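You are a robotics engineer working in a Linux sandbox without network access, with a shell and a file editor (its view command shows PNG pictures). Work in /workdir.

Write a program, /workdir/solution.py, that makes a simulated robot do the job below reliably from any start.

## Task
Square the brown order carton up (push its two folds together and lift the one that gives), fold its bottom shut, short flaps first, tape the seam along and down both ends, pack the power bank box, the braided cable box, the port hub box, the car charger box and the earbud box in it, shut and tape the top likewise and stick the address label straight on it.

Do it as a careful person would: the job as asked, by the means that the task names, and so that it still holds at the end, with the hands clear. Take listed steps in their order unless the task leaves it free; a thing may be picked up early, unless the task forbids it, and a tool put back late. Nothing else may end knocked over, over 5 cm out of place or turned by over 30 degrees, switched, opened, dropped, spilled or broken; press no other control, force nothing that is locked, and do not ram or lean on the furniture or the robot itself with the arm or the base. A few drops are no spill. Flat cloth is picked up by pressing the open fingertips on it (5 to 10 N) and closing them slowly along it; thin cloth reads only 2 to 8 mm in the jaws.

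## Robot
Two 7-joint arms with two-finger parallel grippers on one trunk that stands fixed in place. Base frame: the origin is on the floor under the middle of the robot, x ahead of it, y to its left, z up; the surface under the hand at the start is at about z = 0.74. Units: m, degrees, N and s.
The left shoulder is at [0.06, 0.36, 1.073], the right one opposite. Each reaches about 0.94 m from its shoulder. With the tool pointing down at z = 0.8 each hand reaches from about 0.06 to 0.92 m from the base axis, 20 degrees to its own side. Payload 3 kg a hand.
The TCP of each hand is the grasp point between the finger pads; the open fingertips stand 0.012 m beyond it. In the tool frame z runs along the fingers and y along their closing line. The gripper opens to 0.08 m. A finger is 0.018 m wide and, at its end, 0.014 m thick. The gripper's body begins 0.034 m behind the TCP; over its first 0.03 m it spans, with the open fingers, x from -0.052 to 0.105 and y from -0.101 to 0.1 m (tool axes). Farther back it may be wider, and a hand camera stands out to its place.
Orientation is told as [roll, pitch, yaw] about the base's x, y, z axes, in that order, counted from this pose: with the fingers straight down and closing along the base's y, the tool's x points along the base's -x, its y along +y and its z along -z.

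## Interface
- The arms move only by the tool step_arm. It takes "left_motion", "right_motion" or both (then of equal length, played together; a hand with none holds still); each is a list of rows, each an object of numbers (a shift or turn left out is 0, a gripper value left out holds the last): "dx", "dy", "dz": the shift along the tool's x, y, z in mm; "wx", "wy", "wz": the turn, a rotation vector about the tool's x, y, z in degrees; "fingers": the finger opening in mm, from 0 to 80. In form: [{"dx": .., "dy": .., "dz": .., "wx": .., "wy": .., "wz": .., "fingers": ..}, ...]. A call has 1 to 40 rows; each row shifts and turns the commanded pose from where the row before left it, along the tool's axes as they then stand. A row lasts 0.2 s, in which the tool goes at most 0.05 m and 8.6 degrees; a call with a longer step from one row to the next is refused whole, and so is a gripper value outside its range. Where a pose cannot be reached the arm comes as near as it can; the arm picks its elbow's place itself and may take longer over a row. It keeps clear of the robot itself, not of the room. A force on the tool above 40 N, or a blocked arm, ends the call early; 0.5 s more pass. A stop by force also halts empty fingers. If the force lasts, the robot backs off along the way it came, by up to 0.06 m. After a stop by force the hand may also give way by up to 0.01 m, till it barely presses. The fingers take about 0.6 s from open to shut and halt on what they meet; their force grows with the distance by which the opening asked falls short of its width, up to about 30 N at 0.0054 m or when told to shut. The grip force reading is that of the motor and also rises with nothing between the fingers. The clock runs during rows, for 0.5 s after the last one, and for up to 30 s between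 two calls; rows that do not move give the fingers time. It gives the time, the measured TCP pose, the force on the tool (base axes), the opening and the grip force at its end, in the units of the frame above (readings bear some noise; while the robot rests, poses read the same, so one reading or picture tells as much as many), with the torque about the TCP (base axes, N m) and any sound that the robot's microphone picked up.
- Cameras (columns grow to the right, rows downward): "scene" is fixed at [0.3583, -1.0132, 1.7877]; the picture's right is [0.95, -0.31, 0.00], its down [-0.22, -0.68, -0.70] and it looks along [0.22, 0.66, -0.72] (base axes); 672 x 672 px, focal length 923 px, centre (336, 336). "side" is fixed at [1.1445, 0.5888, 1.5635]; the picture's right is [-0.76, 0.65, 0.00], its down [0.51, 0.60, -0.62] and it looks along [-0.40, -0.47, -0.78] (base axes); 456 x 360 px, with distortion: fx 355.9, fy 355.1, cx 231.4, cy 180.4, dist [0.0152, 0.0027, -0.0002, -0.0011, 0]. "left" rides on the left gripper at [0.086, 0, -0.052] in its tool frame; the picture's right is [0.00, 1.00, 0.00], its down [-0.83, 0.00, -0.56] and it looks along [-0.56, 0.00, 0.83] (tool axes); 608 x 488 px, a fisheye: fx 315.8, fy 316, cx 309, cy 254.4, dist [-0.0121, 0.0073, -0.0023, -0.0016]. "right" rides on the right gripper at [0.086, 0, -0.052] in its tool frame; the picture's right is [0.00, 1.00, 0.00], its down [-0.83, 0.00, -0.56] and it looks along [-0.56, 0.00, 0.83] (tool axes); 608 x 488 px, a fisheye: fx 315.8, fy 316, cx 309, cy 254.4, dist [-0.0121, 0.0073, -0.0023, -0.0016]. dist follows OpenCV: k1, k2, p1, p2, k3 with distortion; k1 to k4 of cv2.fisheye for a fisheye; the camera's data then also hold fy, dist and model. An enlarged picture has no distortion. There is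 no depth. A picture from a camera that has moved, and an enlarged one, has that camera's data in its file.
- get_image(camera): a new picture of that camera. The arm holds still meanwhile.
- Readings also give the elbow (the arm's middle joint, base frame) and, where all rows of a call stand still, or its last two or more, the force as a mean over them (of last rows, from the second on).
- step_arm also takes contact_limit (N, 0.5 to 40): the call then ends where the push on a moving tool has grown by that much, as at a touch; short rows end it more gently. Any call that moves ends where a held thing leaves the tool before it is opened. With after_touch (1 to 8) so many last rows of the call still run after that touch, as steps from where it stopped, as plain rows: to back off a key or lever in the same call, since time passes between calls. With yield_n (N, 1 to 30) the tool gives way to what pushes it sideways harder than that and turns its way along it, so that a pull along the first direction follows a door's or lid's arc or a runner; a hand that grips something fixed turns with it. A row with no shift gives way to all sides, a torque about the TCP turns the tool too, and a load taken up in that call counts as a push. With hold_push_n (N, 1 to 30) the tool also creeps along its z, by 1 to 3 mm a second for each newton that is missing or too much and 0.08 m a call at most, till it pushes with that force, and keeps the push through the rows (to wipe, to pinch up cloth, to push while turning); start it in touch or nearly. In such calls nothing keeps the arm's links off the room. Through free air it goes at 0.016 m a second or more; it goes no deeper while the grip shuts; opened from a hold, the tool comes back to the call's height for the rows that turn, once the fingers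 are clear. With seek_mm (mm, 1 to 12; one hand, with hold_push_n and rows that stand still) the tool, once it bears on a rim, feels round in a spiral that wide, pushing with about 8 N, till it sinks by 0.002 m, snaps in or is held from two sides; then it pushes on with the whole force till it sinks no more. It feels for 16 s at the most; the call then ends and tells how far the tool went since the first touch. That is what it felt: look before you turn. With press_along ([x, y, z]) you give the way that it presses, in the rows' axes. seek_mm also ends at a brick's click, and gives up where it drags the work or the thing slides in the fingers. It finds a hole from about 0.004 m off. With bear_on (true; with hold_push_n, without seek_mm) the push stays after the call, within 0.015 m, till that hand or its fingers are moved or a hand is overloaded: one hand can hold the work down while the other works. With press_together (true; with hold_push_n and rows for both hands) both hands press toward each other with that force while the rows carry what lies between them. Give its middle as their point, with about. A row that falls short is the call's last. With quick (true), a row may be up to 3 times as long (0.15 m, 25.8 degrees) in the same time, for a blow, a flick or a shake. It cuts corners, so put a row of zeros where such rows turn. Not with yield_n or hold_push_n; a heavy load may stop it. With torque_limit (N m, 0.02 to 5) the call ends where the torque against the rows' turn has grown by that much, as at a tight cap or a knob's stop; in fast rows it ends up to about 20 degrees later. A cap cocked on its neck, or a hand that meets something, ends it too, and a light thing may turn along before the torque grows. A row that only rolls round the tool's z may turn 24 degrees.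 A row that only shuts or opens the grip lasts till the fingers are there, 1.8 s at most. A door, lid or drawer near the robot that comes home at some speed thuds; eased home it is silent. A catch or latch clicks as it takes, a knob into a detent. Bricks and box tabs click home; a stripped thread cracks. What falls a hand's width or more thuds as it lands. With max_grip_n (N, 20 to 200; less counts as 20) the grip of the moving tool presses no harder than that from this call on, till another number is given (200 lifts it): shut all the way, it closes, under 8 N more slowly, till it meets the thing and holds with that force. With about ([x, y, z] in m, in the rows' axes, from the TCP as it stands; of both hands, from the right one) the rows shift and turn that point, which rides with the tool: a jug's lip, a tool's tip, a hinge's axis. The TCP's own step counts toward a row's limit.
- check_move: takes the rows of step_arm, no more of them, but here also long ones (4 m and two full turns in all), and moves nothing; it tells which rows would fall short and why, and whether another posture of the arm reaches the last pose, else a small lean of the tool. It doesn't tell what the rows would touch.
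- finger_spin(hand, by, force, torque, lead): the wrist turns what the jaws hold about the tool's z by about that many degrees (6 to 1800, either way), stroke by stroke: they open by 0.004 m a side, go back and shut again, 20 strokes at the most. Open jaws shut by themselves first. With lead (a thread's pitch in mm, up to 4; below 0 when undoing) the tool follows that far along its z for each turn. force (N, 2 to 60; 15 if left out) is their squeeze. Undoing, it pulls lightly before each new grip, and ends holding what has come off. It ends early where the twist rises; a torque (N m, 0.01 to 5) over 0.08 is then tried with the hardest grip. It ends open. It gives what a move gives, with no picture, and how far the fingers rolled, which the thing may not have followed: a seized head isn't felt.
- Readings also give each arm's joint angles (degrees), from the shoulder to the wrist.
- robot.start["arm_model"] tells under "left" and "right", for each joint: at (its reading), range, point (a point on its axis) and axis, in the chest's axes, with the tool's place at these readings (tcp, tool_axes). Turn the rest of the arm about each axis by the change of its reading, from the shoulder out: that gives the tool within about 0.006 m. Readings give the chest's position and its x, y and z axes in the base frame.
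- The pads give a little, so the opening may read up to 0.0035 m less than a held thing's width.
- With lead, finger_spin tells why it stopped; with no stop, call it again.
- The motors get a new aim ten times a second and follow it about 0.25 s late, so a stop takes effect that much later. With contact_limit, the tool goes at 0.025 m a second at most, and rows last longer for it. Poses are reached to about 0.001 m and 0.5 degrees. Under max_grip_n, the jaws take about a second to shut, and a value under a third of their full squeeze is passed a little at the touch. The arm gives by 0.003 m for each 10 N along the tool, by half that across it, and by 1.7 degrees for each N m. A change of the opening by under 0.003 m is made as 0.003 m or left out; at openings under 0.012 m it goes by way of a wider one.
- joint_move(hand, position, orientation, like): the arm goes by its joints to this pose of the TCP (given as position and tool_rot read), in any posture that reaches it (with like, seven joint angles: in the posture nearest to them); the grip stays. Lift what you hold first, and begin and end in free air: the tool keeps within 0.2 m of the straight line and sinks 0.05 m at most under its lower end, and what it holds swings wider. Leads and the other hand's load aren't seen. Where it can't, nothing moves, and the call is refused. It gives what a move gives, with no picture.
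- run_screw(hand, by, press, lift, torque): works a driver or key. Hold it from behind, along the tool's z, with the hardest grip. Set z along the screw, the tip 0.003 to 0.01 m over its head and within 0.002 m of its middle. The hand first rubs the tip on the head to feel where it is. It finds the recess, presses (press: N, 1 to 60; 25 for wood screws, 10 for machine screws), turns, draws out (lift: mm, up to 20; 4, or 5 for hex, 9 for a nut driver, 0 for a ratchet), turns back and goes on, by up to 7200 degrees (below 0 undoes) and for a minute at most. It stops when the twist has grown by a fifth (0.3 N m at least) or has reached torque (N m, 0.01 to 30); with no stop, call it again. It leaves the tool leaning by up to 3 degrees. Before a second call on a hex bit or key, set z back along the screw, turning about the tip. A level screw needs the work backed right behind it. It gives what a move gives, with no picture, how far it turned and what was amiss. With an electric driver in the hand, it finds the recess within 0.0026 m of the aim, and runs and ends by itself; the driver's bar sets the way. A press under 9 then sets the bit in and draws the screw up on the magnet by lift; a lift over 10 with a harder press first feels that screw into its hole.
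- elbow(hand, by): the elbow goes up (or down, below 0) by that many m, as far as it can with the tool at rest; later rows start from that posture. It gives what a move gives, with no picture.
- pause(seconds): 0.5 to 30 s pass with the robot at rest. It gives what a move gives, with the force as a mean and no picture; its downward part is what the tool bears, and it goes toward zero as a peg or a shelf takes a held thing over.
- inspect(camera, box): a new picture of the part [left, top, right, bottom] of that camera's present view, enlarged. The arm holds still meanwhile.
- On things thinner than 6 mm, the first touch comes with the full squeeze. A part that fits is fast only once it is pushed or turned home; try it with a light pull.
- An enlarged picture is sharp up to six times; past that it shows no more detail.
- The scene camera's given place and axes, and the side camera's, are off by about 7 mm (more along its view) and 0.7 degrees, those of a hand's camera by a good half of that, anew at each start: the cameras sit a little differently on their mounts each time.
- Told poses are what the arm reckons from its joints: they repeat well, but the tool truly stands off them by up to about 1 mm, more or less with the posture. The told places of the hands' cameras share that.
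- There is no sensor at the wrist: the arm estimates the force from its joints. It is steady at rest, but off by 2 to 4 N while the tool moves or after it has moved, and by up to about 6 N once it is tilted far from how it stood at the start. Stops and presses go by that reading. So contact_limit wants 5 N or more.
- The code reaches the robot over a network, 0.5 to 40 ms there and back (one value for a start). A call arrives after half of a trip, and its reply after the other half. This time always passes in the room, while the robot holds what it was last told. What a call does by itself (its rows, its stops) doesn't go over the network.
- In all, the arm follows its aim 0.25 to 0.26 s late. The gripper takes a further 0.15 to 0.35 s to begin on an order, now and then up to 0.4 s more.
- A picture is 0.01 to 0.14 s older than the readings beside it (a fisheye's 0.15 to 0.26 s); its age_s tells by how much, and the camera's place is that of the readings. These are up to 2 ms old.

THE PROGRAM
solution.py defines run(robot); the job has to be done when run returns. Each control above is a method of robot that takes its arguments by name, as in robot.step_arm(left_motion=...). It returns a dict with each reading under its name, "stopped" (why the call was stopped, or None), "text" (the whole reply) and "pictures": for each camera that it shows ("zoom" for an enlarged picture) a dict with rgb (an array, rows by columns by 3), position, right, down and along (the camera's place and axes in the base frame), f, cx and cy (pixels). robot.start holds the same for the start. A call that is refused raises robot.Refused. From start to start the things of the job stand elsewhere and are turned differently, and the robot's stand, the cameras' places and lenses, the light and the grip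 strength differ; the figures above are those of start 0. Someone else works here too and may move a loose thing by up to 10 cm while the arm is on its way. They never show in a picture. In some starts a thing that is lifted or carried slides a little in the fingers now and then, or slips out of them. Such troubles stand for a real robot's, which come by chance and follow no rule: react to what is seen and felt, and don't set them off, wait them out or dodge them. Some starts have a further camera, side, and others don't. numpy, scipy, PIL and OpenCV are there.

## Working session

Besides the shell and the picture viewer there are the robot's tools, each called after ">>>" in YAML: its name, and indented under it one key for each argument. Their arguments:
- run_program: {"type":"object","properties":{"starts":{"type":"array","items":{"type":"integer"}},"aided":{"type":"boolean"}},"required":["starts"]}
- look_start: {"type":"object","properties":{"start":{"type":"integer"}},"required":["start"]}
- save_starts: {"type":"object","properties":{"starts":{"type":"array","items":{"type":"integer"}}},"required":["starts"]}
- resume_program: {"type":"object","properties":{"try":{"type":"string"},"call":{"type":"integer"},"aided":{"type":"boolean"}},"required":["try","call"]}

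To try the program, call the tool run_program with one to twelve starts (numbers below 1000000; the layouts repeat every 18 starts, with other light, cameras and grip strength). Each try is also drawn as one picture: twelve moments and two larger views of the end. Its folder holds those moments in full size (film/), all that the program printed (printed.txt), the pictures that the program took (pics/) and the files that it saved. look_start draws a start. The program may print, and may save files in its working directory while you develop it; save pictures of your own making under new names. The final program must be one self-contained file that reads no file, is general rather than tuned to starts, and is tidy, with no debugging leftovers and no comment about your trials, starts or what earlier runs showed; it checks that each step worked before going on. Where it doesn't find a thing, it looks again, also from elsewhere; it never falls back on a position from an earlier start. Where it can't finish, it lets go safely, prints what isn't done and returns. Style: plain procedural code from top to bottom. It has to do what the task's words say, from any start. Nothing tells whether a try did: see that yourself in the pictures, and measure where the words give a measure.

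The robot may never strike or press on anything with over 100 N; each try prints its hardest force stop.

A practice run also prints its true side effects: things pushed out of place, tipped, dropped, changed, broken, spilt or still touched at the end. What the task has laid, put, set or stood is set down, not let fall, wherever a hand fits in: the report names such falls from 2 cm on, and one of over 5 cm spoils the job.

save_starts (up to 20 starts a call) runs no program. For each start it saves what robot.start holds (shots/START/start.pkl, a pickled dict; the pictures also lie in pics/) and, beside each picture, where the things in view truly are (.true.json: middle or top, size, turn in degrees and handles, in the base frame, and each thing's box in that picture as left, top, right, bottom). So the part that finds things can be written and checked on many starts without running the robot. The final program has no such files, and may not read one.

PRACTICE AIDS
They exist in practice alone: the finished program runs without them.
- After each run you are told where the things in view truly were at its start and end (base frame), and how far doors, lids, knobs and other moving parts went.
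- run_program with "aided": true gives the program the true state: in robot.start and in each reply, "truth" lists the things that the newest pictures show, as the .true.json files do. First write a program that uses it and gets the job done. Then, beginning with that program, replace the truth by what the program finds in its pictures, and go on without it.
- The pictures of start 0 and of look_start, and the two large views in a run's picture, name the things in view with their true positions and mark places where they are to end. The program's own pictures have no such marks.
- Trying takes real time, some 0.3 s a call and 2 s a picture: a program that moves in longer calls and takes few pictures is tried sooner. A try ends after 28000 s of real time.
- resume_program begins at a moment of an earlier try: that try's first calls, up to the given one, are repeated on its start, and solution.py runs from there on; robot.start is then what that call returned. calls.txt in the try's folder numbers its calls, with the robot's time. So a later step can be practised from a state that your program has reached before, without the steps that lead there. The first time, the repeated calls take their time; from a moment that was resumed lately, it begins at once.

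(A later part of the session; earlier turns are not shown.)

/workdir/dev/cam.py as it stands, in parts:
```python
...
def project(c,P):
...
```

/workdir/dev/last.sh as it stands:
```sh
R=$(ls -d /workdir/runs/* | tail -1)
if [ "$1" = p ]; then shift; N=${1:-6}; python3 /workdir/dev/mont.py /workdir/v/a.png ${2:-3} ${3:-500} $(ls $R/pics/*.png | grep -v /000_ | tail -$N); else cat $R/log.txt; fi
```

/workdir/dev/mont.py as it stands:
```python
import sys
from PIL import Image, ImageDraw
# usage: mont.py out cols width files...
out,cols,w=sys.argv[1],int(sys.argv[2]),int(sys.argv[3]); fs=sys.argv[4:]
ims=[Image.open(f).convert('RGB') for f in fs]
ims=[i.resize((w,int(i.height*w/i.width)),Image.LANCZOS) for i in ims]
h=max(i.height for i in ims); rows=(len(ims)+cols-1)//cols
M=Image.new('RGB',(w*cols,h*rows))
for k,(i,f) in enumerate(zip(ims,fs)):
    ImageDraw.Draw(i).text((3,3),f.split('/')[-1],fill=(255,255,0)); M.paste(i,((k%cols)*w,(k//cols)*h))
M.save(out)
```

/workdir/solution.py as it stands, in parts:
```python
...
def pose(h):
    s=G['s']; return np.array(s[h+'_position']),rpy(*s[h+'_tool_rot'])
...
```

```bash
cd /workdir; mkdir -p src; cat > src/a_motion.py <<'E'
"""Make up the order carton, pack it, tape it and label it."""
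import cv2
import numpy as np
from scipy.optimize import least_squares
from scipy.spatial.transform import Rotation

# Lengths are in metres and angles in degrees. A flat pose is (x, y, heading). It spans a frame
# with u along the heading, w to the left of u and z up from the floor.
TABLE = 0.74
LENGTH, WIDTH, DEPTH, FLAP, BOARD = 0.26, 0.18, 0.10, 0.088, 0.0037
RIM_ON_FLAPS = TABLE + FLAP + DEPTH + 0.003
RIM_ON_BOTTOM = TABLE + DEPTH + 0.004
WORK = np.array([0.672, -0.045, -30.0])  # both arms reach all round a carton that stands like this
HANDS = ("left", "right")
UP = np.array([0.0, 0.0, 1.0])
TOOL_DOWN = np.diag([-1.0, 1.0, -1.0])
TIP = 0.012  # the fingertips stand this far beyond the TCP

state = {}


class Failed(Exception):
    """A step could not be done."""


# ---------------------------------------------------------------- geometry

def unit(v):
    v = np.asarray(v, float)
    return v / np.linalg.norm(v)


def cos(angle):
    return np.cos(np.radians(angle))


def sin(angle):
    return np.sin(np.radians(angle))


def wrap(angle, period=360.0):
    return (angle + period / 2) % period - period / 2


def turn(axis, angle):
    return Rotation.from_rotvec(unit(axis) * np.radians(angle)).as_matrix()


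def way(pose, u, w, z=0.0):
    """A direction of the pose's frame in base axes."""
    c, s = cos(pose[2]), sin(pose[2])
    return np.array([u * c - w * s, u * s + w * c, z])


def at(pose, u, w, z):
    """A point of the pose's frame in the base frame."""
    return np.array([pose[0], pose[1], 0.0]) + way(pose, u, w, z)


def local(pose, point):
    """A point of the base frame in the pose's frame."""
    return way((0, 0, -pose[2]), point[0] - pose[0], point[1] - pose[1], point[2])


def shifted(pose, u, w, angle=0.0):
    return np.array([*at(pose, u, w, 0)[:2], pose[2] + angle])


def down(pose, camera, lean=(0, 0)):
    """Tool axes: fingers down, the camera toward (u, w), the wrist leaning toward (u, w)."""
    x = unit(way(pose, *camera))
    axes = np.column_stack([x, np.cross(-UP, x), -UP])
    angle = np.hypot(*lean)
    return turn(np.cross(UP, way(pose, *lean)), angle) @ axes if angle else axes


# ---------------------------------------------------------------- the arms

def call(name, **arguments):
    reply = getattr(state["robot"], name)(**arguments)
    if "left_position" in reply:
        state["reading"] = reply
    return reply


def tool(hand):
    """The measured position and axes of a hand."""
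    reading = state["reading"]
    axes = Rotation.from_euler("xyz", reading[hand + "_tool_rot"], degrees=True).as_matrix()
    return np.array(reading[hand + "_position"], float), axes @ TOOL_DOWN


def force(hand):
    return np.array(state["reading"][hand + "_ft_force"], float)


def opening(hand):
    return state["reading"][hand + "_width"]


def plan(targets, step, angle):
    """Rows that lead the hands together through lists of (position, axes[, fingers])."""
    now = {hand: state["aim"][hand] for hand in targets}
    rows = {hand: [] for hand in targets}
    for points in zip(*targets.values()):
        legs, count = {}, 1
        for hand, point in zip(targets, points):
            position, axes = now[hand]
            shift = np.zeros(3) if point[0] is None else point[0] - position
            spin = np.zeros(3) if point[1] is None else Rotation.from_matrix(axes.T @ point[1]).as_rotvec()
            legs[hand] = shift, spin, point[2] if len(point) > 2 else None
            count = max(count, np.linalg.norm(shift) / step, np.degrees(np.linalg.norm(spin)) / angle)
        count = int(np.ceil(count - 1e-6))
        for hand, (shift, spin, fingers) in legs.items():
            position, axes = now[hand]
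            for _ in range(count):
                values = [*(axes.T @ shift * 1000 / count), *(np.degrees(spin) / count)]
                row = dict(zip(("dx", "dy", "dz", "wx", "wy", "wz"), map(float, values)))
                if fingers is not None:
                    row["fingers"] = float(fingers)
                rows[hand].append(row)
                axes = axes @ Rotation.from_rotvec(spin / count).as_matrix()
            now[hand] = position + shift, axes
    return rows, now


def move(left=None, right=None, step=0.04, angle=8.0, touch=None):
    """Move the hands; with touch (N), end at a contact and tell whether there was one."""
    targets = {hand: points if isinstance(points, list) else [points]
               for hand, points in zip(HANDS, (left, right)) if points is not None}
    rows, end = plan(targets, step, angle)
    options = {"contact_limit": touch} if touch else {}
    for first in range(0, len(next(iter(rows.values()))), 40):
        reply = call("step_arm", **{hand + "_motion": rows[hand][first:first + 40] for hand in rows}, **options)
        short = "out of reach" in reply["text"] or "would meet" in reply["text"]
        if reply["stopped"] or short:
            state["aim"].update({hand: tool(hand) for hand in rows})
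            if touch and not short:
                return True
            raise Failed("a move fell short (%s)" % (reply["stopped"] or "out of reach"))
    state["aim"].update(end)
    return False


def move_both(pairs, **options):
    """Move both hands through a list of (left target, right target)."""
    return move([pair[0] for pair in pairs], [pair[1] for pair in pairs], **options)


def move_one(hand, points, **options):
    return move(**{hand: points}, **options)


def fingers(**openings):
    call("step_arm", **{hand + "_motion": [{"fingers": float(mm)}] for hand, mm in openings.items()})


def raised(hand, by, *jaws):
    """The target that lies this much above the hand's present aim."""
    return (state["aim"][hand][0] + by * UP, None, *jaws)


def above(target, by, *jaws):
    return (target[0] + by * UP, target[1], *(jaws or target[2:]))

E
cat > src/c_carton.py <<'E'
# ---------------------------------------------------------------- opening the carton

def fold_targets(flat, spread, press, shift=0.0, roll=0.0, lean=0.0):
    """Both hands' targets on the two folds of the lying tube, opened to the angle spread."""
    pivot = np.array([LENGTH / 2 + shift, TABLE + BOARD])
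    low = pivot + LENGTH * np.array([-cos(roll), sin(roll)])
    high = pivot + WIDTH * np.array([cos(spread - roll), sin(spread - roll)])
    push = (press - 0.004 * sin(spread / 2)) * unit(high - low) * [1, roll > 0]
    low, high = low + push, high - push
    axes = down(flat, (-1, 0), (-lean, 0))
    left = at(flat, low[0], 0, low[1]) + axes @ [0.009, 0, -0.0098]
    right = at(flat, high[0] + 0.009, 0, high[1] + 0.0035)
    return (left, axes), (right, down(flat, (1, 0)))


def open_tube(flat):
    """Push the two folds together, lift the right one and work the creases well past square."""
    left = at(flat, -LENGTH / 2 - 0.013, 0, TABLE + 0.0135), down(flat, (-1, 0)), 60
    right = at(flat, LENGTH / 2 + WIDTH + 0.013, 0, TABLE + 0.0135), down(flat, (1, 0)), 60
    move([above(left, 0.1), above(left, 0.02)], [above(right, 0.1), above(right, 0.02)])
    move(left, right, step=0.01)
    lifting = [(2, 0.017), (6, 0.017), (12, 0.012), (20, 0.007), (30, 0.005), (40, 0.004)]
    move_both([fold_targets(flat, *point) for point in lifting], step=0.006)
    working = [(42, 0.004, 0.08), (55, 0.004, 0.1, 3, 20), (70, 0.004, 0.1, 8, 30), (90, 0.004, 0.1, 16, 40),
               (110, 0.004, 0.1, 25, 50), (120, 0.004, 0.1, 30, 52), (130, 0.004, 0.1, 34, 54),
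               (120, 0.002, 0.1, 30, 52), (110, 0.002, 0.1, 25, 50), (90, 0.002, 0.1, 14, 40),
               (70, 0.002, 0.1, 5, 28), (60, 0.002, 0.1, 2, 20), (48, -0.005, 0.1, 1, 15)]
    move_both([fold_targets(flat, *point) for point in working], step=0.012, angle=3)
    left, right = state["aim"]["left"][0], state["aim"]["right"][0]
    move([(left + way(flat, -0.01, 0, 0.06), None), (at(flat, -0.08, -0.14, 1.03), down(flat, (-1, 0)))],
         [(right + way(flat, 0.02, 0, 0.03), None), (np.array([0.62, -0.38, 1.05]), down(flat, (1, 0)))])
    return shifted(flat, 0.1, 0)


def stand_tube(lying, spread):
    """Pinch the upper bottom flap of the lying tube and stand the tube on its top flaps."""
    level = down(lying, (-1, 0), (0, -90))
    pinch = at(lying, WIDTH * cos(spread) - 0.06, -0.119, TABLE + 0.0056 + WIDTH * sin(spread))
    before = pinch + way(lying, 0, -0.07)
    move(left=[(before + way(lying, -0.06, 0, 0.1), down(lying, (-1, 0), (0, -45)), 50), (before, level)])
    move(left=(pinch, level), step=0.02)
    fingers(left=0)
    place = np.array([0.675, 0.0, -50.0])
    ahead = np.array([0, 0, -90.0])
    move(left=[raised("left", 0.03), (np.array([0.61, 0.0, 0.99]), down(ahead, (-1, 0), (0, -90))),
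               (np.array([0.68, 0.05, 1.09]), down(ahead, (-1, 0), (0, -45))),
               (np.array([0.72, 0.08, 1.08]), down(ahead, (-1, 0))),
               (at(place, -0.06, 0.092, 1.04), down(place, (-1, 0))),
               (at(place, -0.06, 0.092, 1.003), None)], step=0.02, angle=5)
    return place


def square_tube(place, spread):
    """With a long flap in each hand, shear the standing tube until it rests square."""
    def targets(pose, angle, z):
        offset = -WIDTH * cos(angle)
        back = max(0.0, offset) / 2
        return ((at(pose, -0.06 - back, 0.092, z), down(pose, (-1, 0))),
                (at(pose, 0.09 + offset - back, 0.092 - 0.184 * sin(angle), z), down(pose, (1, 0), (20, 0))))

    right = targets(place, spread, 1.004)[1]
    move(right=above(right, 0.07, 60))
    move(right=right, step=0.02)
    fingers(right=0)
    move_both([targets(place, angle, 1.01) for angle in np.linspace(spread, 133, 6)], step=0.015)
    call("pause", seconds=30)
    path = [targets(place, angle, 1.01) for angle in (120, 105, 90)]
    path += [targets(place + (WORK - place) * part, 90, 1.01) for part in (0.25, 0.5, 0.75, 1)]
    move_both(path + [targets(WORK, 90, 1.002)], step=0.015)
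    fingers(left=30, right=30)
    move(raised("left", 0.06), raised("right", 0.06))


# ---------------------------------------------------------------- folding the flaps

def on_flap(carton, rim, side, angle, reach, axes, along=0.0):
    """The target that puts the shut fingertips on the outside of a flap.

    side is the flap's outward direction (u, w), angle counts from upright toward shut,
    reach is the distance from the crease and along the shift along the crease.
    """
    out = way(carton, *side)
    normal, flap = out * cos(angle) + UP * sin(angle), UP * cos(angle) - out * sin(angle)
    crease = at(carton, side[0] * LENGTH / 2 + abs(side[1]) * along, side[1] * WIDTH / 2 + abs(side[0]) * along, rim)
    clear = 0.004 + 0.009 * abs(normal @ axes[:, 0]) + 0.014 * abs(normal @ axes[:, 1])
    return crease + reach * flap + clear * normal - TIP * axes[:, 2], axes


def splay_long_flaps(carton, rim):
    """Bend both long flaps outward at once, so that the hands have room."""
    def targets(angle, reach, lean, jaws=50):
        pair = []
        for side in (1, -1):
            axes = down(carton, (-side, 0), (0, side * lean))
            touch = at(carton, 0, side * (WIDTH / 2 + reach * sin(angle)), rim + 0.003 + reach * cos(angle))
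            outward = axes[:, 1] * np.sign(axes[:, 1] @ way(carton, 0, side))
            pair.append((touch - TIP * axes[:, 2] + outward * jaws / 2000, axes, jaws))
        return pair

    start = targets(-12, 0.065, 8, 70)
    move(above(start[0], 0.05), above(start[1], 0.05))
    move(*start, step=0.02)
    bend = [(0, 0.065, 8, 60), (15, 0.065, 5), (30, 0.065, 0), (45, 0.065, -5), (60, 0.065, -10), (75, 0.065, -10)]
    move_both([targets(*point) for point in bend], step=0.01)
    call("pause", seconds=3)
    move_both([targets(*point) for point in ((50, 0.065, -5), (25, 0.075, 0), (15, 0.115, 0))], step=0.02)


def crease_short_flaps(carton, rim):
    """Fold both short flaps in at once, then press them past level with the left hand's body."""
    def targets(angle, reach, part):
        left = down(carton, (0, -1), (-28 * part, 0))
        right = down(carton, (0, -1), (-10 * (1 - part), -6))
        return (on_flap(carton, rim, (-1, 0), angle, reach, left, 0.02),
                on_flap(carton, rim, (1, 0), angle, reach, right, 0.015))

    start = targets(-10, 0.072, 0)
    move(above(start[0], 0.04, 0), above(start[1], 0.04, 0))
    folding = [(-10, 0.072, 0), (0, 0.072, 0), (15, 0.07, 0.3), (30, 0.065, 0.6), (45, 0.06, 0.9), (60, 0.05, 1),
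               (70, 0.047, 1), (78, 0.045, 1)]
    move_both([targets(*point) for point in folding], step=0.01)
    move_both([targets(*point) for point in ((60, 0.05, 1), (40, 0.06, 1), (20, 0.08, 0.6), (15, 0.11, 0.4))], step=0.02)
    upright = down(carton, (0, -1))
    move(right=(at(carton, 0.1, -0.24, rim + 0.12), upright), left=(at(carton, -0.04, 0.02, rim + 0.11), upright))


def press_short_flaps(carton, rim):
    move(left=(at(carton, 0, 0.02, rim + 0.09), down(carton, (0, -1))))
    move(left=(at(carton, 0, 0.02, rim - 0.041), None), step=0.012)
    call("pause", seconds=10)
    move(left=raised("left", 0.13), step=0.02)


def fold_long_flaps(carton, rim):
    """Hold the short flaps down with the left hand and fold the long ones over them."""
    holding = turn(way(carton, 1, 0), -35) @ turn(way(carton, 0, 1), -16) @ down(carton, (0, -1))

    def front(angle, reach=0.07, lean=58):
        return on_flap(carton, rim, (0, -1), angle, reach, down(carton, (0, -1), (0, -lean)), 0.01)

    def back(angle, reach=0.07, lean=55):
        return on_flap(carton, rim, (0, 1), angle, reach, down(carton, (0, -1), (0, lean)), -0.01)

    start = front(-55)
    aside = start[0] + way(carton, 0, -0.03)
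    move(left=(at(carton, 0.028, 0.015, rim + 0.08), holding, 80), right=(aside + 0.06 * UP, start[1], 0))
    move(left=(at(carton, 0.028, 0.015, rim - 0.002), None), right=(aside, None), step=0.01)
    move(right=[front(angle) for angle in (-55, -35, -20, -5, 10, 25, 40, 55, 66)], step=0.008)
    move(left=(state["aim"]["left"][0] + way(carton, 0, 0.02, 0.09), None), step=0.02)
    start = back(-55)
    aside = start[0] + way(carton, 0, 0.03)
    move(right=[front(angle) for angle in (80, 90, 96)], step=0.005)
    move(left=[(aside + 0.08 * UP, start[1], 0), (aside, None)], step=0.03)
    move(left=[back(angle) for angle in (-55, -35, -15, 5, 25, 45, 65, 80, 93)], step=0.008)
    call("pause", seconds=10)
    move([back(60), back(35, 0.09, 45), (at(carton, -0.06, 0.06, rim + 0.12), down(carton, (-1, -1), (-10, 15)))],
         [front(60), front(35, 0.09, 45), (at(carton, 0.05, -0.22, rim + 0.13), down(carton, (0, -1)))], step=0.02)


def hold_shut(carton, rim):
    """Press both long flaps down with the two fingers of the left hand."""
    holding = at(carton, -0.09, 0, rim + 0.013), down(carton, (-1, 0), (-25, 0)), 80
    move(left=above(holding, 0.09))
    move(left=holding, step=0.01)


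# ---------------------------------------------------------------- taping

# The gun's axes: u toward its nose, v across in its plane, and through it from the roll's open side.
GUN_ROLLER = np.array([0.186, 0.032, 0.010])  # from the grip on the handle
GUN_GRIP = turn([0, 1, 0], -15) @ np.diag([-1.0, -1.0, 1.0])  # the tool's axes in the gun's
ROLLER_RADIUS = 0.0125


def gun_lying(gun):
    """The target for the grip on the gun that lies with its handle at this flat pose."""
    axes = np.column_stack([way(gun, 1, 0), way(gun, 0, -1), -UP])
    return at(gun, 0, 0, TABLE + 0.041), axes @ GUN_GRIP


def gun_at(carton, u, z, pitch):
    """The target that puts the roller at (u, z) over the seam; at pitch 40 the handle is upright."""
    nose = way(carton, cos(50 + pitch), 0, -sin(50 + pitch))
    through = way(carton, 0, 1)
    axes = np.column_stack([nose, np.cross(through, nose), through])
    return at(carton, u, 0, z) - axes @ GUN_ROLLER, axes @ GUN_GRIP


def take_gun(gun):
    grip = gun_lying(gun)
    move(right=above(grip, 0.12, 45))
    move(right=grip, step=0.02)
    fingers(right=0)
    move(right=raised("right", 0.2), step=0.03)


def gun_route():
    """Places between the gun's rest and the carton's far end."""
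    return [(np.array([0.66, -0.38, 1.08]), down((0, 0, 0), (-1, -1))),
            (np.array([0.70, -0.28, 1.14]), down((0, 0, 0), (-1, 0.4), (-15, -25)))]


def tape_seam(carton, rim):
    """Roll tape up the far end, along the seam and down the near end, and cut it."""
    top, end = rim + 0.004, LENGTH / 2 + 0.004
    near = ROLLER_RADIUS - 0.003

    def corner(side, angle, pitch):
        return gun_at(carton, side * (end + near * cos(angle)), top + near * sin(angle), pitch)

    move(right=gun_route() + [gun_at(carton, end + 0.04, top + 0.02, 50), gun_at(carton, end + 0.03, top - 0.056, 58)])
    move(right=gun_at(carton, end + near, top - 0.056, 58), step=0.005)
    move(right=[corner(1, 0, 58), corner(1, 30, 56), corner(1, 60, 52), corner(1, 90, 48)], step=0.006, angle=3)
    move(right=gun_at(carton, 0.07, top + near, 45), step=0.008)
    anchor = at(carton, -0.03, 0.082, top + 0.011), down(carton, (0, 1), (0, 35)), 80
    move(left=[raised("left", 0.03), (at(carton, -0.09, 0.1, top + 0.07), down(carton, (-1, 1), (-15, 20))),
               above(anchor, 0.03)], step=0.02)
    move(left=anchor, step=0.006)
    move(right=[gun_at(carton, -0.04, top + near, 42), gun_at(carton, -0.11, top + near, 25), corner(-1, 90, 15)],
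         step=0.008, angle=3)
    move(right=[corner(-1, 60, 0), corner(-1, 30, -15), corner(-1, 0, -25)], step=0.006, angle=4)
    move(right=gun_at(carton, -end - near, top - 0.07, -25), step=0.006)

E
cat > dev/tail.py <<'E'

# ================= dev
import os, sys, time, json, pickle
np.set_printoptions(precision=4,suppress=True,linewidth=200)
_log=open('log.txt','a',buffering=1)
def log(*a): print(*a,file=_log)
def truth():
    t=state.get('truth') or []
    if isinstance(t,dict): t=t.get('things',t)
    return {x['name']:x for x in t}
def ang():
    T=truth(); o={}
    for n,t in T.items():
        if 'now' in t: o[n.split()[3][0]+n.split()[4][0].upper()]=round(t['now'])
    c=T.get('brown order carton inside')
    return ' '.join(f'{k}={v}' for k,v in sorted(o.items()) if v and k not in('bW','rW'))+(f" I={c['top']} y{c['yaw']}" if c else '')
_call=call
def call(name,**k):
    r=_call(name,**k); state['n']=state.get('n',0)+1
    if 'truth' in r: state['truth']=r['truth']
    if 'left_position' in r and name not in('get_image','inspect'):
        f=sys._getframe(1)
        while f.f_code.co_name in('move','move_both','move_one','fingers','call'): f=f.f_back
        hs=[h for h in HANDS if h+'_motion' in k or k.get('hand')==h]
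        s=f"#{state['n']} {f.f_code.co_name[:10]}:{f.f_lineno} t{r['t']:.0f} "
        for h in HANDS:
            F=r[h+'_ft_force']
            if h in hs or np.linalg.norm(F)>6:
                s+=f"{h[0].upper()}({F[0]:.0f},{F[1]:.0f},{F[2]:.0f})w{r[h+'_width']*1000:.0f} "
                if state.get('q') and h in hs: s+=f"{np.round(r[h+'_position'],3)} q{[int(x) for x in r[h+'_joint angles']]} "
        ex=[l for l in r['text'].split('\n') if not l.startswith(('left_','right_','t:','chest')) and 'joints allow' not in l]
        log(s+ang(),*( [str(ex)[:300]] if ex else []))
    return r
def pic(c): return call('get_image',camera=c)['pictures'][c]
def zoomat(c,P,half=.1):
    sys.path.insert(0,'/workdir/dev'); import cam
    k=state.setdefault('cams',{}).get(c)
    if c in HANDS or k is None: k=pic(c)
    state['cams'][c]=k
    u,v=cam.project(k,P); d=k['f']*half/np.linalg.norm(np.array(P)-k['position']); H,W=k['rgb'].shape[:2]
    return call('inspect',camera=c,box=[int(max(0,u-d)),int(max(0,v-d)),int(min(W,u+d)),int(min(H,v+d))])
def T(name):
    for c in('scene','side','left','right'):
        pic(c)
        if name in truth(): return truth()[name]
    raise Failed('no truth '+name)
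def t_carton():
    t=T('brown order carton inside'); c=np.array([*t['top'][:2],wrap(t['yaw']+30,180)-30]); log('  carton',c,ang()); return c
def t_gun():
    t=T('red tape gun'); return shifted([*t['centre'][:2],t['yaw']],-.0442,-.0172)
def t_spread():
    for c in('scene','side','left','right'):
        pic(c)
        for n in('left wall','right wall','back wall'):
            t=truth().get('brown order carton '+n)
            if t: return 180-t['now'] if n=='back wall' else t['now']
def begin(robot,n=0):
    state.update(robot=robot,reading=robot.start,truth=robot.start.get('truth'),n=n); state['aim']={h:tool(h) for h in HANDS}
def run(robot):
    try: main(robot)
    except Failed as e: log('FAILED',e); pic('scene')
E
cat > dev/e1.py <<'E'
def main(robot):
    begin(robot)
    t=truth()['brown order carton']; flat=np.array([*t['centre'][:2],t['yaw']])
    lying=open_tube(flat); a=t_spread(); log(lying,a,truth().get('brown order carton'),truth().get('brown order carton back wall'))
    t=truth().get('brown order carton back wall')
    lying=shifted([*t['centre'][:2],lying[2]],-WIDTH*cos(a),0)
    place=stand_tube(lying,a); a=t_spread()
    state['q']=1
    square_tube(place,a); rim=RIM_ON_FLAPS
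    splay_long_flaps(t_carton(),rim)
    crease_short_flaps(t_carton(),rim)
    press_short_flaps(t_carton(),rim)
    fold_long_flaps(t_carton(),rim)
    c=t_carton(); g=t_gun(); hold_shut(c,rim)
    take_gun(g); tape_seam(t_carton(),rim); pic('scene'); pic('side')
E
cat > dev/mk.sh <<'E'
cd /workdir; cat src/*.py dev/tail.py dev/e1.py > solution.py; python3 -m pyflakes solution.py 2>/dev/null | grep -v 'imported but\|redefinition'; python3 -c "import ast;ast.parse(open('solution.py').read())"
E
sh dev/mk.sh
```

```text
(no output)
```

>>> run_program:
  starts: [11]
  aided: true

```text
start 11: the program ran to its end; ended at 111 s after 35 calls; force stops 1, the hardest at 50 N; side effects: order carton left bottom is still touched; order carton right bottom is still touched; picture: runs/044_start11/film.png
truly, at the start (base frame, m): brown order carton middle [0.73, 0.09, 0.742], turned -90.0 degrees; power bank box middle [0.825, 0.285, 0.758], turned 1.0 degrees; brown order carton inside top [0.685, 0.09, 0.833], turned -90.0 degrees; braided cable box middle [0.83, 0.372, 0.753], turned -1.0 degrees; port hub box middle [0.81, -0.28, 0.754], turned 1.0 degrees; car charger box middle [0.68, 0.372, 0.758], turned -2.0 degrees; earbud box middle [0.685, 0.285, 0.759], turned 2.0 degrees; address label middle [0.815, -0.405, 0.815], turned -90.0 degrees; brown order carton left bottom flap middle [0.638, 0.13, 0.749], turned to 0.0 degrees (shut 90.0, open 0.0); brown order carton back bottom flap middle [0.634, -0.09, 0.752], turned to 0.0 degrees (shut 90.0, open 0.0); brown order carton right bottom flap middle [0.638, -0.13, 0.745], turned to -0.0 degrees (shut 90.0, open 0.0); brown order carton front bottom flap middle [0.634, 0.09,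 0.742], turned to 0.0 degrees (shut 90.0, open 0.0); brown order carton back wall middle [0.73, -0.09, 0.752], turned to 178.0 degrees (shut 90.0, open 0.0); brown order carton left wall middle [0.73, 0.13, 0.749], turned to 2.0 degrees (shut 90.0, open 0.0); brown order carton back top flap middle [0.826, -0.09, 0.752], turned to 0.0 degrees (shut 90.0, open 0.0); red tape gun middle [0.646, -0.416, 0.769], turned 92.0 degrees
truly, at the end (base frame, m): brown order carton middle [0.621, -0.122, 0.882], turned -31.0 degrees; power bank box middle [0.825, 0.285, 0.758], turned 1.0 degrees; brown order carton inside top [0.668, -0.043, 0.926], turned -31.0 degrees; braided cable box middle [0.83, 0.372, 0.753], turned -1.0 degrees; port hub box middle [0.81, -0.28, 0.754], turned 1.0 degrees; car charger box middle [0.68, 0.372, 0.758], turned -2.0 degrees; earbud box middle [0.685, 0.285, 0.759], turned 2.0 degrees; address label middle [0.815, -0.405, 0.815], turned -90.0 degrees; brown order carton back bottom flap middle [0.737, 0.056, 0.968], turned to -39.2 degrees (shut 90.0, open 0.0); brown order carton right bottom flap middle [0.764, -0.1, 0.968], turned to 32.2 degrees (shut 90.0, open 0.0); brown order carton left bottom flap middle [0.578, 0.01, 0.968], turned to 30.1 degrees (shut 90.0, open 0.0); brown order carton back wall middle [0.723, 0.031, 0.882], turned to 92.9 degrees (shut 90.0, open 0.0); brown order carton front bottom flap middle [0.606, -0.146, 0.968], turned to -38.2 degrees (shut 90.0, open 0.0); brown order carton right wall middle [0.785, -0.114, 0.882], turned to 87.1 degrees (shut 90.0, open 0.0); brown order carton left wall middle [0.559, 0.023, 0.881], turned to 87.1 degrees (shut 90.0, open 0.0); brown order carton back top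 flap middle [0.723, 0.03, 0.786], turned to 0.9 degrees (shut 90.0, open 0.0)
truly, parts that move: brown order carton left bottom flap turns from 90 (shut) to 0 (open) degrees: 0 at the start, 0 to 62.2 on the way, 30.1 at the end; brown order carton back bottom flap turns from 90 (shut) to 0 (open) degrees: 0 at the start, -72 to 0.1 on the way, -39.2 at the end; brown order carton right bottom flap turns from 90 (shut) to 0 (open) degrees: -0 at the start, -0 to 69.4 on the way, 32.2 at the end; brown order carton front bottom flap turns from 90 (shut) to 0 (open) degrees: 0 at the start, -70.3 to 0.9 on the way, -38.2 at the end; brown order carton back wall turns from 90 (shut) to 0 (open) degrees: 178 at the start, 47.9 to 178 on the way, 92.9 at the end; brown order carton left wall turns from 90 (shut) to 0 (open) degrees: 2 at the start, 2 to 132.1 on the way, 87.1 at the end; brown order carton back top flap turns from 90 (shut) to 0 (open) degrees: 0 at the start, 0 to 1.5 on the way, 0.9 at the end; brown order carton left top flap turns from 90 (shut) to 0 (open) degrees: 0 at the start, 0 to 0 on the way, 0 at the end
```

```bash
cd /workdir; sh dev/last.sh | cut -c1-230
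```

```text
#1 open_tube:185 t4 L(1,0,-0)w60 R(-1,-1,1)w60 lW=2 I=[0.685, 0.09, 0.833] y-90.0
#2 open_tube:186 t4 L(0,1,1)w60 R(-1,1,-0)w60 lW=2 I=[0.685, 0.09, 0.833] y-90.0
#3 open_tube:188 t10 L(1,8,0)w60 R(-1,-7,4)w60 lW=40 I=[0.686, 0.09, 0.833] y-90.0
#4 open_tube:193 t19 L(1,3,1)w60 R(-0,-0,-0)w60 lW=73 I=[0.685, -0.014, 0.833] y-90.0
#5 open_tube:193 t22 L(-1,0,3)w59 R(-1,-0,1)w60 lW=49 I=[0.685, -0.014, 0.833] y-90.0
#6 open_tube:195 t24 L(-0,1,0)w60 R(-1,-1,-2)w60 lW=48 I=[0.685, -0.014, 0.833] y-90.0
[  0.73  -0.01 -90.  ] 48.4 None {'name': 'brown order carton back wall', 'centre': [0.73, -0.134, 0.88], 'moves': 'turns', 'axis': [-1.0, 0.0, 0.0], 'pivot': [0.729, -0.264, 0.878], 'now': 131.6, 'shut_open': [90.0, 0.0]}
#8 stand_tube:205 t28 L(-1,-1,-1)w50 lW=48 I=[0.685, -0.014, 0.833] y-90.0
#9 stand_tube:206 t30 L(-2,-1,0)w50 lW=48 I=[0.685, -0.014, 0.833] y-90.0
#10 stand_tube:207 t32 L(-2,-1,-0)w3 lW=48 I=[0.685, -0.014, 0.833] y-90.0
#11 stand_tube:210 t39 L(0,2,-1)w3 bB=-1 lW=71 I=[0.644, 0.053, 0.928] y-50.0
#13 square_tub:227 t42 R(0,-0,2)w60 [ 0.632 -0.074  1.074] q[3, 21, 21, 91, 12, 75, -110] bB=-1 lW=71 I=[0.643, 0.053, 0.927] y-50.0
#14 square_tub:228 t44 R(-2,-1,1)w60 [ 0.632 -0.076  1.005] q[3, 23, 20, 97, 11, 66, -112] bB=-1 lW=70 I=[0.643, 0.053, 0.927] y-50.0
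#15 square_tub:229 t45 R(-2,-0,1)w3 [ 0.632 -0.076  1.005] q[3, 24, 20, 97, 11, 66, -112] bB=-1 fB=1 lW=70 I=[0.643, 0.054, 0.927] y-50.0
#16 square_tub:230 t48 L(2,0,-1)w3 [0.667 0.152 1.01 ] q[2, 20, 18, 101, -7, 59, -26] R(-3,-0,0)w3 [ 0.739 -0.143  1.011] q[1, 41, 17, 68, 7, 80, -116] fB=1 lW=132 I=[0.75, -0.014, 0.934] y-50.0
#17 square_tub:231 t79 fB=1 lW=132 I=[0.75, -0.014, 0.934] y-50.0
#18 square_tub:234 t82 L(1,1,1)w3 [0.666 0.065 1.003] q[12, 26, 16, 93, -8, 61, 0] R(-3,-0,5)w3 [ 0.704 -0.169  1.005] q[-1, 36, 19, 76, 2, 83, -134] lW=90 I=[0.67, -0.044, 0.927] y-30.0
#19 square_tub:235 t84 L(0,1,1)w30 [0.666 0.064 1.001] q[12, 26, 16, 93, -8, 61, 0] R(-2,-1,2)w30 [ 0.704 -0.169  1.005] q[-1, 36, 19, 76, 2, 83, -134] lW=89 I=[0.67, -0.043, 0.926] y-30.0
#20 square_tub:236 t84 L(-1,1,-0)w30 [0.666 0.065 1.062] q[12, 23, 16, 88, -6, 68, 0] R(-2,0,0)w30 [ 0.704 -0.17   1.063] q[-1, 35, 20, 69, 2, 90, -133] lW=89 I=[0.67, -0.043, 0.926] y-30.0
  carton [  0.67   -0.043 -30.   ] fT=1 lW=89 I=[0.67, -0.043, 0.926] y-30.0
#22 splay_long:266 t86 L(-0,1,-0)w70 [0.727 0.055 1.054] q[11, 38, 17, 67, -2, 76, -4] R(-1,-2,1)w70 [ 0.614 -0.141  1.056] q[-1, 6, 22, 115, 3, 52, -130] fT=1 lW=89 I=[0.67, -0.043, 0.926] y-30.0
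#23 splay_long:267 t88 L(1,0,-0)w70 [0.726 0.055 1.005] q[11, 39, 16, 72, -2, 70, -4] R(-1,0,1)w70 [ 0.614 -0.14   1.006] q[-1, 9, 22, 118, 1, 46, -130] fT=1 lW=89 I=[0.67, -0.043, 0.926] y-30.0
#24 splay_long:269 t91 L(2,1,6)w50 [0.757 0.109 0.97 ] q[15, 40, 8, 75, -17, 64, 0] R(-1,-1,8)w50 [ 0.583 -0.194  0.972] q[0, 11, 20, 119, -11, 58, -123] bB=-72 bT=2 fB=-70 lW=89 I=[0.67, -0.043, 0.926] y-30.0
#25 splay_long:270 t94 L(2,1,6)w50 R(-0,-1,7)w50 bB=-72 bT=2 fB=-70 lW=89 I=[0.67, -0.043, 0.926] y-30.0
#26 splay_long:271 t96 L(1,1,-1)w50 [0.742 0.083 1.057] q[13, 37, 13, 67, -8, 76, -4] R(-2,1,0)w50 [ 0.598 -0.168  1.058] q[-1, 5, 21, 114, -2, 60, -129] bB=-39 bT=1 fB=-38 lW=89 I=[0.669, -0.043, 0.926] y-30.0
  carton [  0.669  -0.043 -30.   ] bB=-39 bT=1 fB=-38 lW=89 I=[0.669, -0.043, 0.926] y-30.0
#28 crease_sho:283 t99 L(0,2,0)w0 [0.54  0.055 1.05 ] q[24, 4, 8, 116, 0, 59, 92] R(-1,-0,1)w0 [ 0.812 -0.11   1.052] q[14, 42, 7, 61, -9, 65, -37] bB=-39 fB=-38 lW=89 I=[0.669, -0.043, 0.926] y-30.0
#29 crease_sho:286 t104 L(3,0,8)w0 [0.598 0.02  0.964] q[26, 15, 4, 127, -9, 9, 100] R(-3,1,5)w0 [ 0.752 -0.073  0.965] q[13, 40, 11, 77, -3, 58, -36] bB=-39 fB=-38 lB=62 lW=88 rB=69 I=[0.667, -0.043, 0.926] y-31.0
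#30 crease_sho:287 t106 L(-1,-1,1)w0 [0.575 0.035 1.054] q[24, 6, 7, 116, -1, 46, 93] R(-0,1,-1)w0 [ 0.778 -0.09   1.055] q[14, 37, 9, 68, -7, 65, -36] bB=-39 fB=-38 lB=29 lW=87 rB=33 I=[0.668, -0.044, 0.926] y-31.0
#31 crease_sho:289 t108 L(-0,0,0)w0 [ 0.644 -0.006  1.041] q[26, 26, 7, 85, -3, 67, 94] R(-1,0,1)w0 [ 0.636 -0.302  1.052] q[0, 6, 6, 113, 0, 60, -53] bB=-39 fB=-38 lB=29 lW=87 rB=33 I=[0.668, -0.044, 0.926] y-31.0
  carton [  0.668  -0.044 -31.   ] bB=-39 fB=-38 lB=29 lW=87 rB=33 I=[0.668, -0.044, 0.926] y-31.0
#33 press_shor:293 t109 L(-0,1,2)w0 [ 0.678 -0.026  1.021] q[27, 36, 6, 73, -4, 70, 93] bB=-39 bT=1 fB=-38 lB=29 lW=87 rB=33 I=[0.668, -0.044, 0.926] y-31.0
#34 press_shor:294 t111 L(2,-0,5)w7 [ 0.684 -0.029  0.972] q[27, 39, 6, 75, -4, 65, 93] bB=-39 bT=1 fB=-38 lB=30 lW=87 rB=32 I=[0.668, -0.043, 0.926] y-31.0 ['stops so far: 1, the hardest at 50 N', 'stopped in row 8 (left hand): t
FAILED a move fell short (stopped in row 8 (left hand): the force on the tool passed its limit at 50 N (the readings are from after the stop); the commanded pose is now the measured one)
```

```bash
cd /workdir; python3 - <<'E'
s=open('src/c_carton.py').read()
a=s.index('def crease_short_flaps'); b=s.index('def fold_long_flaps')
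s=s[:a]+'''def crease_short_flaps(carton, rim):
    """Fold both short flaps in at once and well past level, so that they rest half shut."""
    def targets(angle, reach, part):
        left = down(carton, (0, -1), (-18 * part, 0))
        right = down(carton, (0, -1), (-10 * (1 - part), -6 * (1 - part)))
        return (on_flap(carton, rim - 0.005, (-1, 0), angle, reach, left, 0.015),
                on_flap(carton, rim - 0.005, (1, 0), angle, reach, right, 0.015))

    start = targets(-10, 0.074, 0)
    move(above(start[0], 0.04, 0), above(start[1], 0.04, 0))
    folding = [(-10, 0.074, 0), (0, 0.074, 0), (15, 0.072, 0.3), (30, 0.065, 0.6), (45, 0.058, 0.9), (60, 0.05, 1),
               (75, 0.046, 1), (90, 0.046, 1), (112, 0.048, 1)]
    move_both([targets(*point) for point in folding], step=0.008)
    call("pause", seconds=10)
    move_both([targets(*point) for point in ((80, 0.046, 1), (50, 0.055, 1), (25, 0.09, 0.6))], step=0.02)
    move(left=(at(carton, -0.04, 0.02, rim + 0.11), down(carton, (0, -1))),
         right=(at(carton, 0.1, -0.24, rim + 0.12), down(carton, (0, -1))))


'''+s[b:]
s=s.replace("down(carton, (-1, 0), (-25, 0)), 80","down(carton, (-1, 0), (-20, 0)), 80")
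open('src/c_carton.py','w').write(s)
E
cat > dev/e1.py <<'E'
def main(robot):
    begin(robot,26); state['q']=1;  rim=RIM_ON_FLAPS
    crease_short_flaps(t_carton(),rim)
    fold_long_flaps(t_carton(),rim)
    c=t_carton(); g=t_gun(); hold_shut(c,rim)
    take_gun(g); tape_seam(t_carton(),rim); pic('scene'); pic('side')
E
sh dev/mk.sh
```

```text
(no output)
```

>>> resume_program:
  try: "044_start11"
  call: 26
  aided: true

```text
start 11: the program ran to its end; ended at 159 s after 22 calls; force stops 0; side effects: none; picture: runs/045_start11/film.png
truly, at the start (base frame, m): brown order carton middle [0.73, 0.09, 0.742], turned -90.0 degrees; power bank box middle [0.825, 0.285, 0.758], turned 1.0 degrees; brown order carton inside top [0.685, 0.09, 0.833], turned -90.0 degrees; braided cable box middle [0.83, 0.372, 0.753], turned -1.0 degrees; port hub box middle [0.81, -0.28, 0.754], turned 1.0 degrees; car charger box middle [0.68, 0.372, 0.758], turned -2.0 degrees; earbud box middle [0.685, 0.285, 0.759], turned 2.0 degrees; address label middle [0.815, -0.405, 0.815], turned -90.0 degrees; brown order carton left bottom flap middle [0.638, 0.13, 0.749], turned to 0.0 degrees (shut 90.0, open 0.0); brown order carton back bottom flap middle [0.634, -0.09, 0.752], turned to 0.0 degrees (shut 90.0, open 0.0); brown order carton right bottom flap middle [0.638, -0.13, 0.745], turned to -0.0 degrees (shut 90.0, open 0.0); brown order carton front bottom flap middle [0.634, 0.09, 0.742], turned to 0.0 degrees (shut 90.0, open 0.0); brown order carton back wall middle [0.73, -0.09, 0.752], turned to 178.0 degrees (shut 90.0, open 0.0); brown order carton left wall middle [0.73, 0.13, 0.749], turned to 2.0 degrees (shut 90.0, open 0.0);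 brown order carton back top flap middle [0.826, -0.09, 0.752], turned to 0.0 degrees (shut 90.0, open 0.0); red tape gun middle [0.646, -0.416, 0.769], turned 92.0 degrees
truly, at the end (base frame, m): brown order carton middle [0.618, -0.117, 0.881], turned -30.0 degrees; power bank box middle [0.825, 0.285, 0.758], turned 1.0 degrees; brown order carton inside top [0.664, -0.037, 0.926], turned -30.0 degrees; braided cable box middle [0.83, 0.372, 0.753], turned -1.0 degrees; port hub box middle [0.81, -0.28, 0.754], turned 1.0 degrees; car charger box middle [0.68, 0.372, 0.758], turned -2.0 degrees; earbud box middle [0.685, 0.285, 0.759], turned 2.0 degrees; address label middle [0.815, -0.405, 0.815], turned -90.0 degrees; brown order carton back bottom flap middle [0.696, 0.008, 0.96], turned to 52.2 degrees (shut 90.0, open 0.0); brown order carton left bottom flap middle [0.591, 0.003, 0.929], turned to 88.8 degrees (shut 90.0, open 0.0); brown order carton front bottom flap middle [0.636, -0.085, 0.96], turned to 53.1 degrees (shut 90.0, open 0.0); brown order carton back wall middle [0.714, 0.04, 0.881], turned to 91.6 degrees (shut 90.0, open 0.0); brown order carton left wall middle [0.552, 0.027, 0.881], turned to 88.4 degrees (shut 90.0, open 0.0); brown order carton right bottom flap middle [0.741, -0.081, 0.929], turned to 88.8 degrees (shut 90.0, open 0.0); brown order carton right wall middle [0.78, -0.105, 0.881], turned to 88.4 degrees (shut 90.0, open 0.0); brown order carton back top flap middle [0.714, 0.04, 0.785], turned to -0.1 degrees (shut 90.0, open 0.0)
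truly, parts that move: brown order carton left bottom flap turns from 90 (shut) to 0 (open) degrees: 0 at the start, 0 to 108.7 on the way, 88.8 at the end; brown order carton back bottom flap turns from 90 (shut) to 0 (open) degrees: 0 at the start, -72 to 89.5 on the way, 52.2 at the end; brown order carton right bottom flap turns from 90 (shut) to 0 (open) degrees: -0 at the start, -0 to 100 on the way, 88.8 at the end; brown order carton front bottom flap turns from 90 (shut) to 0 (open) degrees: 0 at the start, -70.3 to 90.3 on the way, 53.1 at the end; brown order carton back wall turns from 90 (shut) to 0 (open) degrees: 178 at the start, 47.9 to 178 on the way, 91.6 at the end; brown order carton left wall turns from 90 (shut) to 0 (open) degrees: 2 at the start, 2 to 132.1 on the way, 88.4 at the end; brown order carton back top flap turns from 90 (shut) to 0 (open) degrees: 0 at the start, -0.1 to 5.2 on the way, -0.1 at the end; brown order carton left top flap turns from 90 (shut) to 0 (open) degrees: 0 at the start, 0 to 0 on the way, 0 at the end
```

```bash
cd /workdir; sh dev/last.sh | cut -c1-260
```

```text
  carton [  0.669  -0.043 -30.   ] bB=-39 bT=1 fB=-38 lW=89 I=[0.669, -0.043, 0.926] y-30.0
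#28 crease_sho:283 t99 L(1,2,-1)w0 [0.538 0.051 1.048] q[24, 4, 8, 115, 0, 59, 93] R(-2,0,-0)w0 [ 0.813 -0.111  1.048] q[14, 42, 6, 61, -9, 64, -37] bB=-39 fB=-38 lW=89 I=[0.669, -0.043, 0.926] y-30.0
#29 crease_sho:286 t105 L(-23,11,6)w0 [0.598 0.014 0.935] q[26, 19, 5, 121, -7, 19, 97] R(14,-7,9)w0 [ 0.753 -0.077  0.937] q[15, 45, 9, 70, -5, 65, -34] bB=-39 lB=108 lW=88 rB=99 I=[0.667, -0.043, 0.926] y-30.0
#30 crease_sho:287 t115 L(-22,10,6)w0 R(17,-7,8)w0 bB=-39 lB=109 lW=88 rB=100 I=[0.667, -0.044, 0.926] y-30.0
#31 crease_sho:288 t117 L(-1,0,1)w0 [0.583 0.024 1.027] q[25, 10, 7, 115, -2, 43, 94] R(1,1,0)w0 [ 0.769 -0.085  1.027] q[16, 39, 8, 67, -7, 68, -35] bB=-39 fB=-38 lB=65 lW=88 rB=59 I=[0.665, -0.042, 0.926] y-30.0
#32 crease_sho:289 t120 L(-0,-0,0)w0 [ 0.645 -0.004  1.042] q[26, 26, 7, 85, -3, 67, 93] R(-2,-1,-1)w0 [ 0.636 -0.3    1.051] q[0, 6, 5, 113, 0, 59, -53] bB=-39 bT=1 fB=-38 lB=65 lW=88 rB=59 I=[0.665, -0.042, 0.926] y-30.0
  carton [  0.665  -0.042 -30.   ] bB=-39 bT=1 fB=-38 lB=65 lW=88 rB=59 I=[0.665, -0.042, 0.926] y-30.0
#34 fold_long_:305 t123 L(-0,4,1)w80 [ 0.697 -0.043  1.011] q[10, 35, 20, 86, 31, 49, 72] R(-1,-2,1)w0 [ 0.577 -0.217  1.027] q[3, -5, 4, 140, 90, 42, -124] bB=-39 bT=1 fB=-38 lB=65 lW=88 rB=59 I=[0.665, -0.042, 0.926] y-30.0
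#35 fold_long_:306 t125 L(-0,4,5)w80 [ 0.697 -0.044  0.93 ] q[11, 41, 20, 87, 33, 42, 67] R(-2,-1,2)w0 [ 0.576 -0.216  0.967] q[3, 2, 4, 140, 97, 42, -135] bB=-39 bT=1 fB=-38 lB=90 lW=88 rB=95 I=[0.662, -0.04, 0.926] y-30.0
#36 fold_long_:307 t131 L(1,5,5)w80 R(-4,-2,7)w0 [ 0.654 -0.083  0.978] q[11, 17, 11, 119, 101, 29, -128] bB=-39 bT=5 fB=58 lB=90 lW=88 rB=95 I=[0.667, -0.032, 0.926] y-30.0
#37 fold_long_:308 t133 L(-0,3,0)w80 [ 0.707 -0.026  1.019] q[9, 34, 19, 85, 31, 51, 71] R(-3,-2,7)w0 bB=-39 fB=58 lB=89 lW=88 rB=87 I=[0.667, -0.032, 0.926] y-30.0
#38 fold_long_:311 t135 R(-3,-3,10)w0 [ 0.66  -0.073  0.947] q[12, 21, 11, 116, 105, 29, -133] bB=-39 fB=90 lB=90 lW=88 rB=90 I=[0.667, -0.031, 0.926] y-30.0
#39 fold_long_:312 t137 L(-1,4,-2)w0 [0.753 0.131 0.967] q[-4, 59, 19, 52, 33, 92, 64] R(-2,-3,11)w0 bB=-39 fB=90 lB=90 lW=88 rB=90 I=[0.667, -0.031, 0.926] y-30.0
#40 fold_long_:313 t144 L(-0,7,4)w0 [ 0.671 -0.012  0.949] q[1, 47, 25, 77, 37, 72, 64] R(-2,-4,10)w0 bB=90 fB=90 fT=4 lB=90 lW=88 rB=90 I=[0.664, -0.037, 0.926] y-30.0
#41 fold_long_:314 t155 L(0,6,4)w0 R(-2,-3,10)w0 bB=90 fB=90 fT=4 lB=90 lW=88 rB=90 I=[0.664, -0.037, 0.926] y-30.0
#42 fold_long_:315 t159 L(0,2,-0)w0 [0.643 0.039 1.051] q[5, 18, 22, 101, 11, 52, 35] R(-1,1,1)w0 [ 0.598 -0.258  1.061] q[13, 0, -2, 119, 0, 59, -49] bB=52 fB=53 lB=89 lW=88 rB=89 I=[0.664, -0.037, 0.926] y-30.0
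  carton [  0.664  -0.037 -30.   ] bB=52 fB=53 lB=89 lW=88 rB=89 I=[0.664, -0.037, 0.926] y-30.0
FAILED no truth red tape gun
```

```bash
cd /workdir; python3 - <<'E'
s=open('src/c_carton.py').read()
s=s.replace("left = down(carton, (0, -1), (-18 * part, 0))","left = down(carton, (0, -1), (-21 * part, 15 * part))")
s=s.replace("right = down(carton, (0, -1), (-10 * (1 - part), -6 * (1 - part)))","right = down(carton, (0, -1), (16 * part - 10, -6))")
s=s.replace("(75, 0.046, 1), (90, 0.046, 1), (112, 0.048, 1)]","(75, 0.044, 1), (90, 0.043, 1), (111, 0.043, 1)]")
open('src/c_carton.py','w').write(s)
s=open('dev/tail.py').read()
s=s.replace("    t=T('red tape gun');","    move(right=(np.array([.64,-.42,1.0]),down((0,0,0),(0,-1)),45)); pic('right'); t=truth()['red tape gun'];")
open('dev/tail.py','w').write(s)
E
sh dev/mk.sh
```

```text
(no output)
```

>>> resume_program:
  try: "044_start11"
  call: 26
  aided: true

```text
start 11: the program ran to its end; ended at 181 s after 28 calls; force stops 0; side effects: order carton back bottom is still touched; order carton front bottom is still touched; picture: runs/046_start11/film.png
truly, at the start (base frame, m): brown order carton middle [0.73, 0.09, 0.742], turned -90.0 degrees; power bank box middle [0.825, 0.285, 0.758], turned 1.0 degrees; brown order carton inside top [0.685, 0.09, 0.833], turned -90.0 degrees; braided cable box middle [0.83, 0.372, 0.753], turned -1.0 degrees; port hub box middle [0.81, -0.28, 0.754], turned 1.0 degrees; car charger box middle [0.68, 0.372, 0.758], turned -2.0 degrees; earbud box middle [0.685, 0.285, 0.759], turned 2.0 degrees; address label middle [0.815, -0.405, 0.815], turned -90.0 degrees; brown order carton left bottom flap middle [0.638, 0.13, 0.749], turned to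 0.0 degrees (shut 90.0, open 0.0); brown order carton back bottom flap middle [0.634, -0.09, 0.752], turned to 0.0 degrees (shut 90.0, open 0.0); brown order carton right bottom flap middle [0.638, -0.13, 0.745], turned to -0.0 degrees (shut 90.0, open 0.0); brown order carton front bottom flap middle [0.634, 0.09, 0.742], turned to 0.0 degrees (shut 90.0, open 0.0); brown order carton back wall middle [0.73, -0.09, 0.752], turned to 178.0 degrees (shut 90.0, open 0.0); brown order carton left wall middle [0.73, 0.13, 0.749], turned to 2.0 degrees (shut 90.0, open 0.0); brown order carton back top flap middle [0.826, -0.09, 0.752], turned to 0.0 degrees (shut 90.0, open 0.0); red tape gun middle [0.646, -0.416, 0.769], turned 92.0 degrees
truly, at the end (base frame, m): brown order carton middle [0.622, -0.113, 0.881], turned -30.0 degrees; power bank box middle [0.825, 0.285, 0.758], turned 1.0 degrees; brown order carton inside top [0.668, -0.034, 0.926], turned -30.0 degrees; braided cable box middle [0.83, 0.372, 0.753], turned -1.0 degrees; port hub box middle [0.803, -0.293, 0.754], turned -12.0 degrees; car charger box middle [0.68, 0.372, 0.758], turned -2.0 degrees; earbud box middle [0.685, 0.285, 0.759], turned 2.0 degrees; address label middle [0.815, -0.405, 0.815], turned -90.0 degrees; brown order carton left bottom flap middle [0.595, 0.008, 0.929], turned to 89.6 degrees (shut 90.0, open 0.0); brown order carton left wall middle [0.556, 0.032, 0.881], turned to 88.4 degrees (shut 90.0, open 0.0); brown order carton front bottom flap middle [0.645, -0.074, 0.937], turned to 84.4 degrees (shut 90.0, open 0.0); brown order carton back bottom flap middle [0.696, 0.004, 0.937], turned to 84.4 degrees (shut 90.0, open 0.0); brown order carton back wall middle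 [0.719, 0.043, 0.881], turned to 91.6 degrees (shut 90.0, open 0.0); brown order carton left top flap middle [0.556, 0.032, 0.789], turned to 0.0 degrees (shut 90.0, open 0.0); brown order carton right bottom flap middle [0.745, -0.077, 0.929], turned to 89.6 degrees (shut 90.0, open 0.0); brown order carton right wall middle [0.784, -0.101, 0.881], turned to 88.4 degrees (shut 90.0, open 0.0)
truly, parts that move: brown order carton left bottom flap turns from 90 (shut) to 0 (open) degrees: 0 at the start, 0 to 101.3 on the way, 89.6 at the end; brown order carton back bottom flap turns from 90 (shut) to 0 (open) degrees: 0 at the start, -39.3 to 88.8 on the way, 84.4 at the end; brown order carton right bottom flap turns from 90 (shut) to 0 (open) degrees: -0 at the start, -0 to 98.8 on the way, 89.6 at the end; brown order carton front bottom flap turns from 90 (shut) to 0 (open) degrees: 0 at the start, -38.3 to 90.3 on the way, 84.4 at the end; brown order carton back wall turns from 90 (shut) to 0 (open) degrees: 178 at the start, 91.1 to 178 on the way, 91.6 at the end; brown order carton left wall turns from 90 (shut) to 0 (open) degrees: 2 at the start, 2 to 88.9 on the way, 88.4 at the end; brown order carton back top flap turns from 90 (shut) to 0 (open) degrees: 0 at the start, 0 to 5.4 on the way, 1.2 at the end; brown order carton right wall turns from 90 (shut) to 0 (open) degrees: 88.9 at the start, 87.9 to 88.9 on the way, 88.4 at the end
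```

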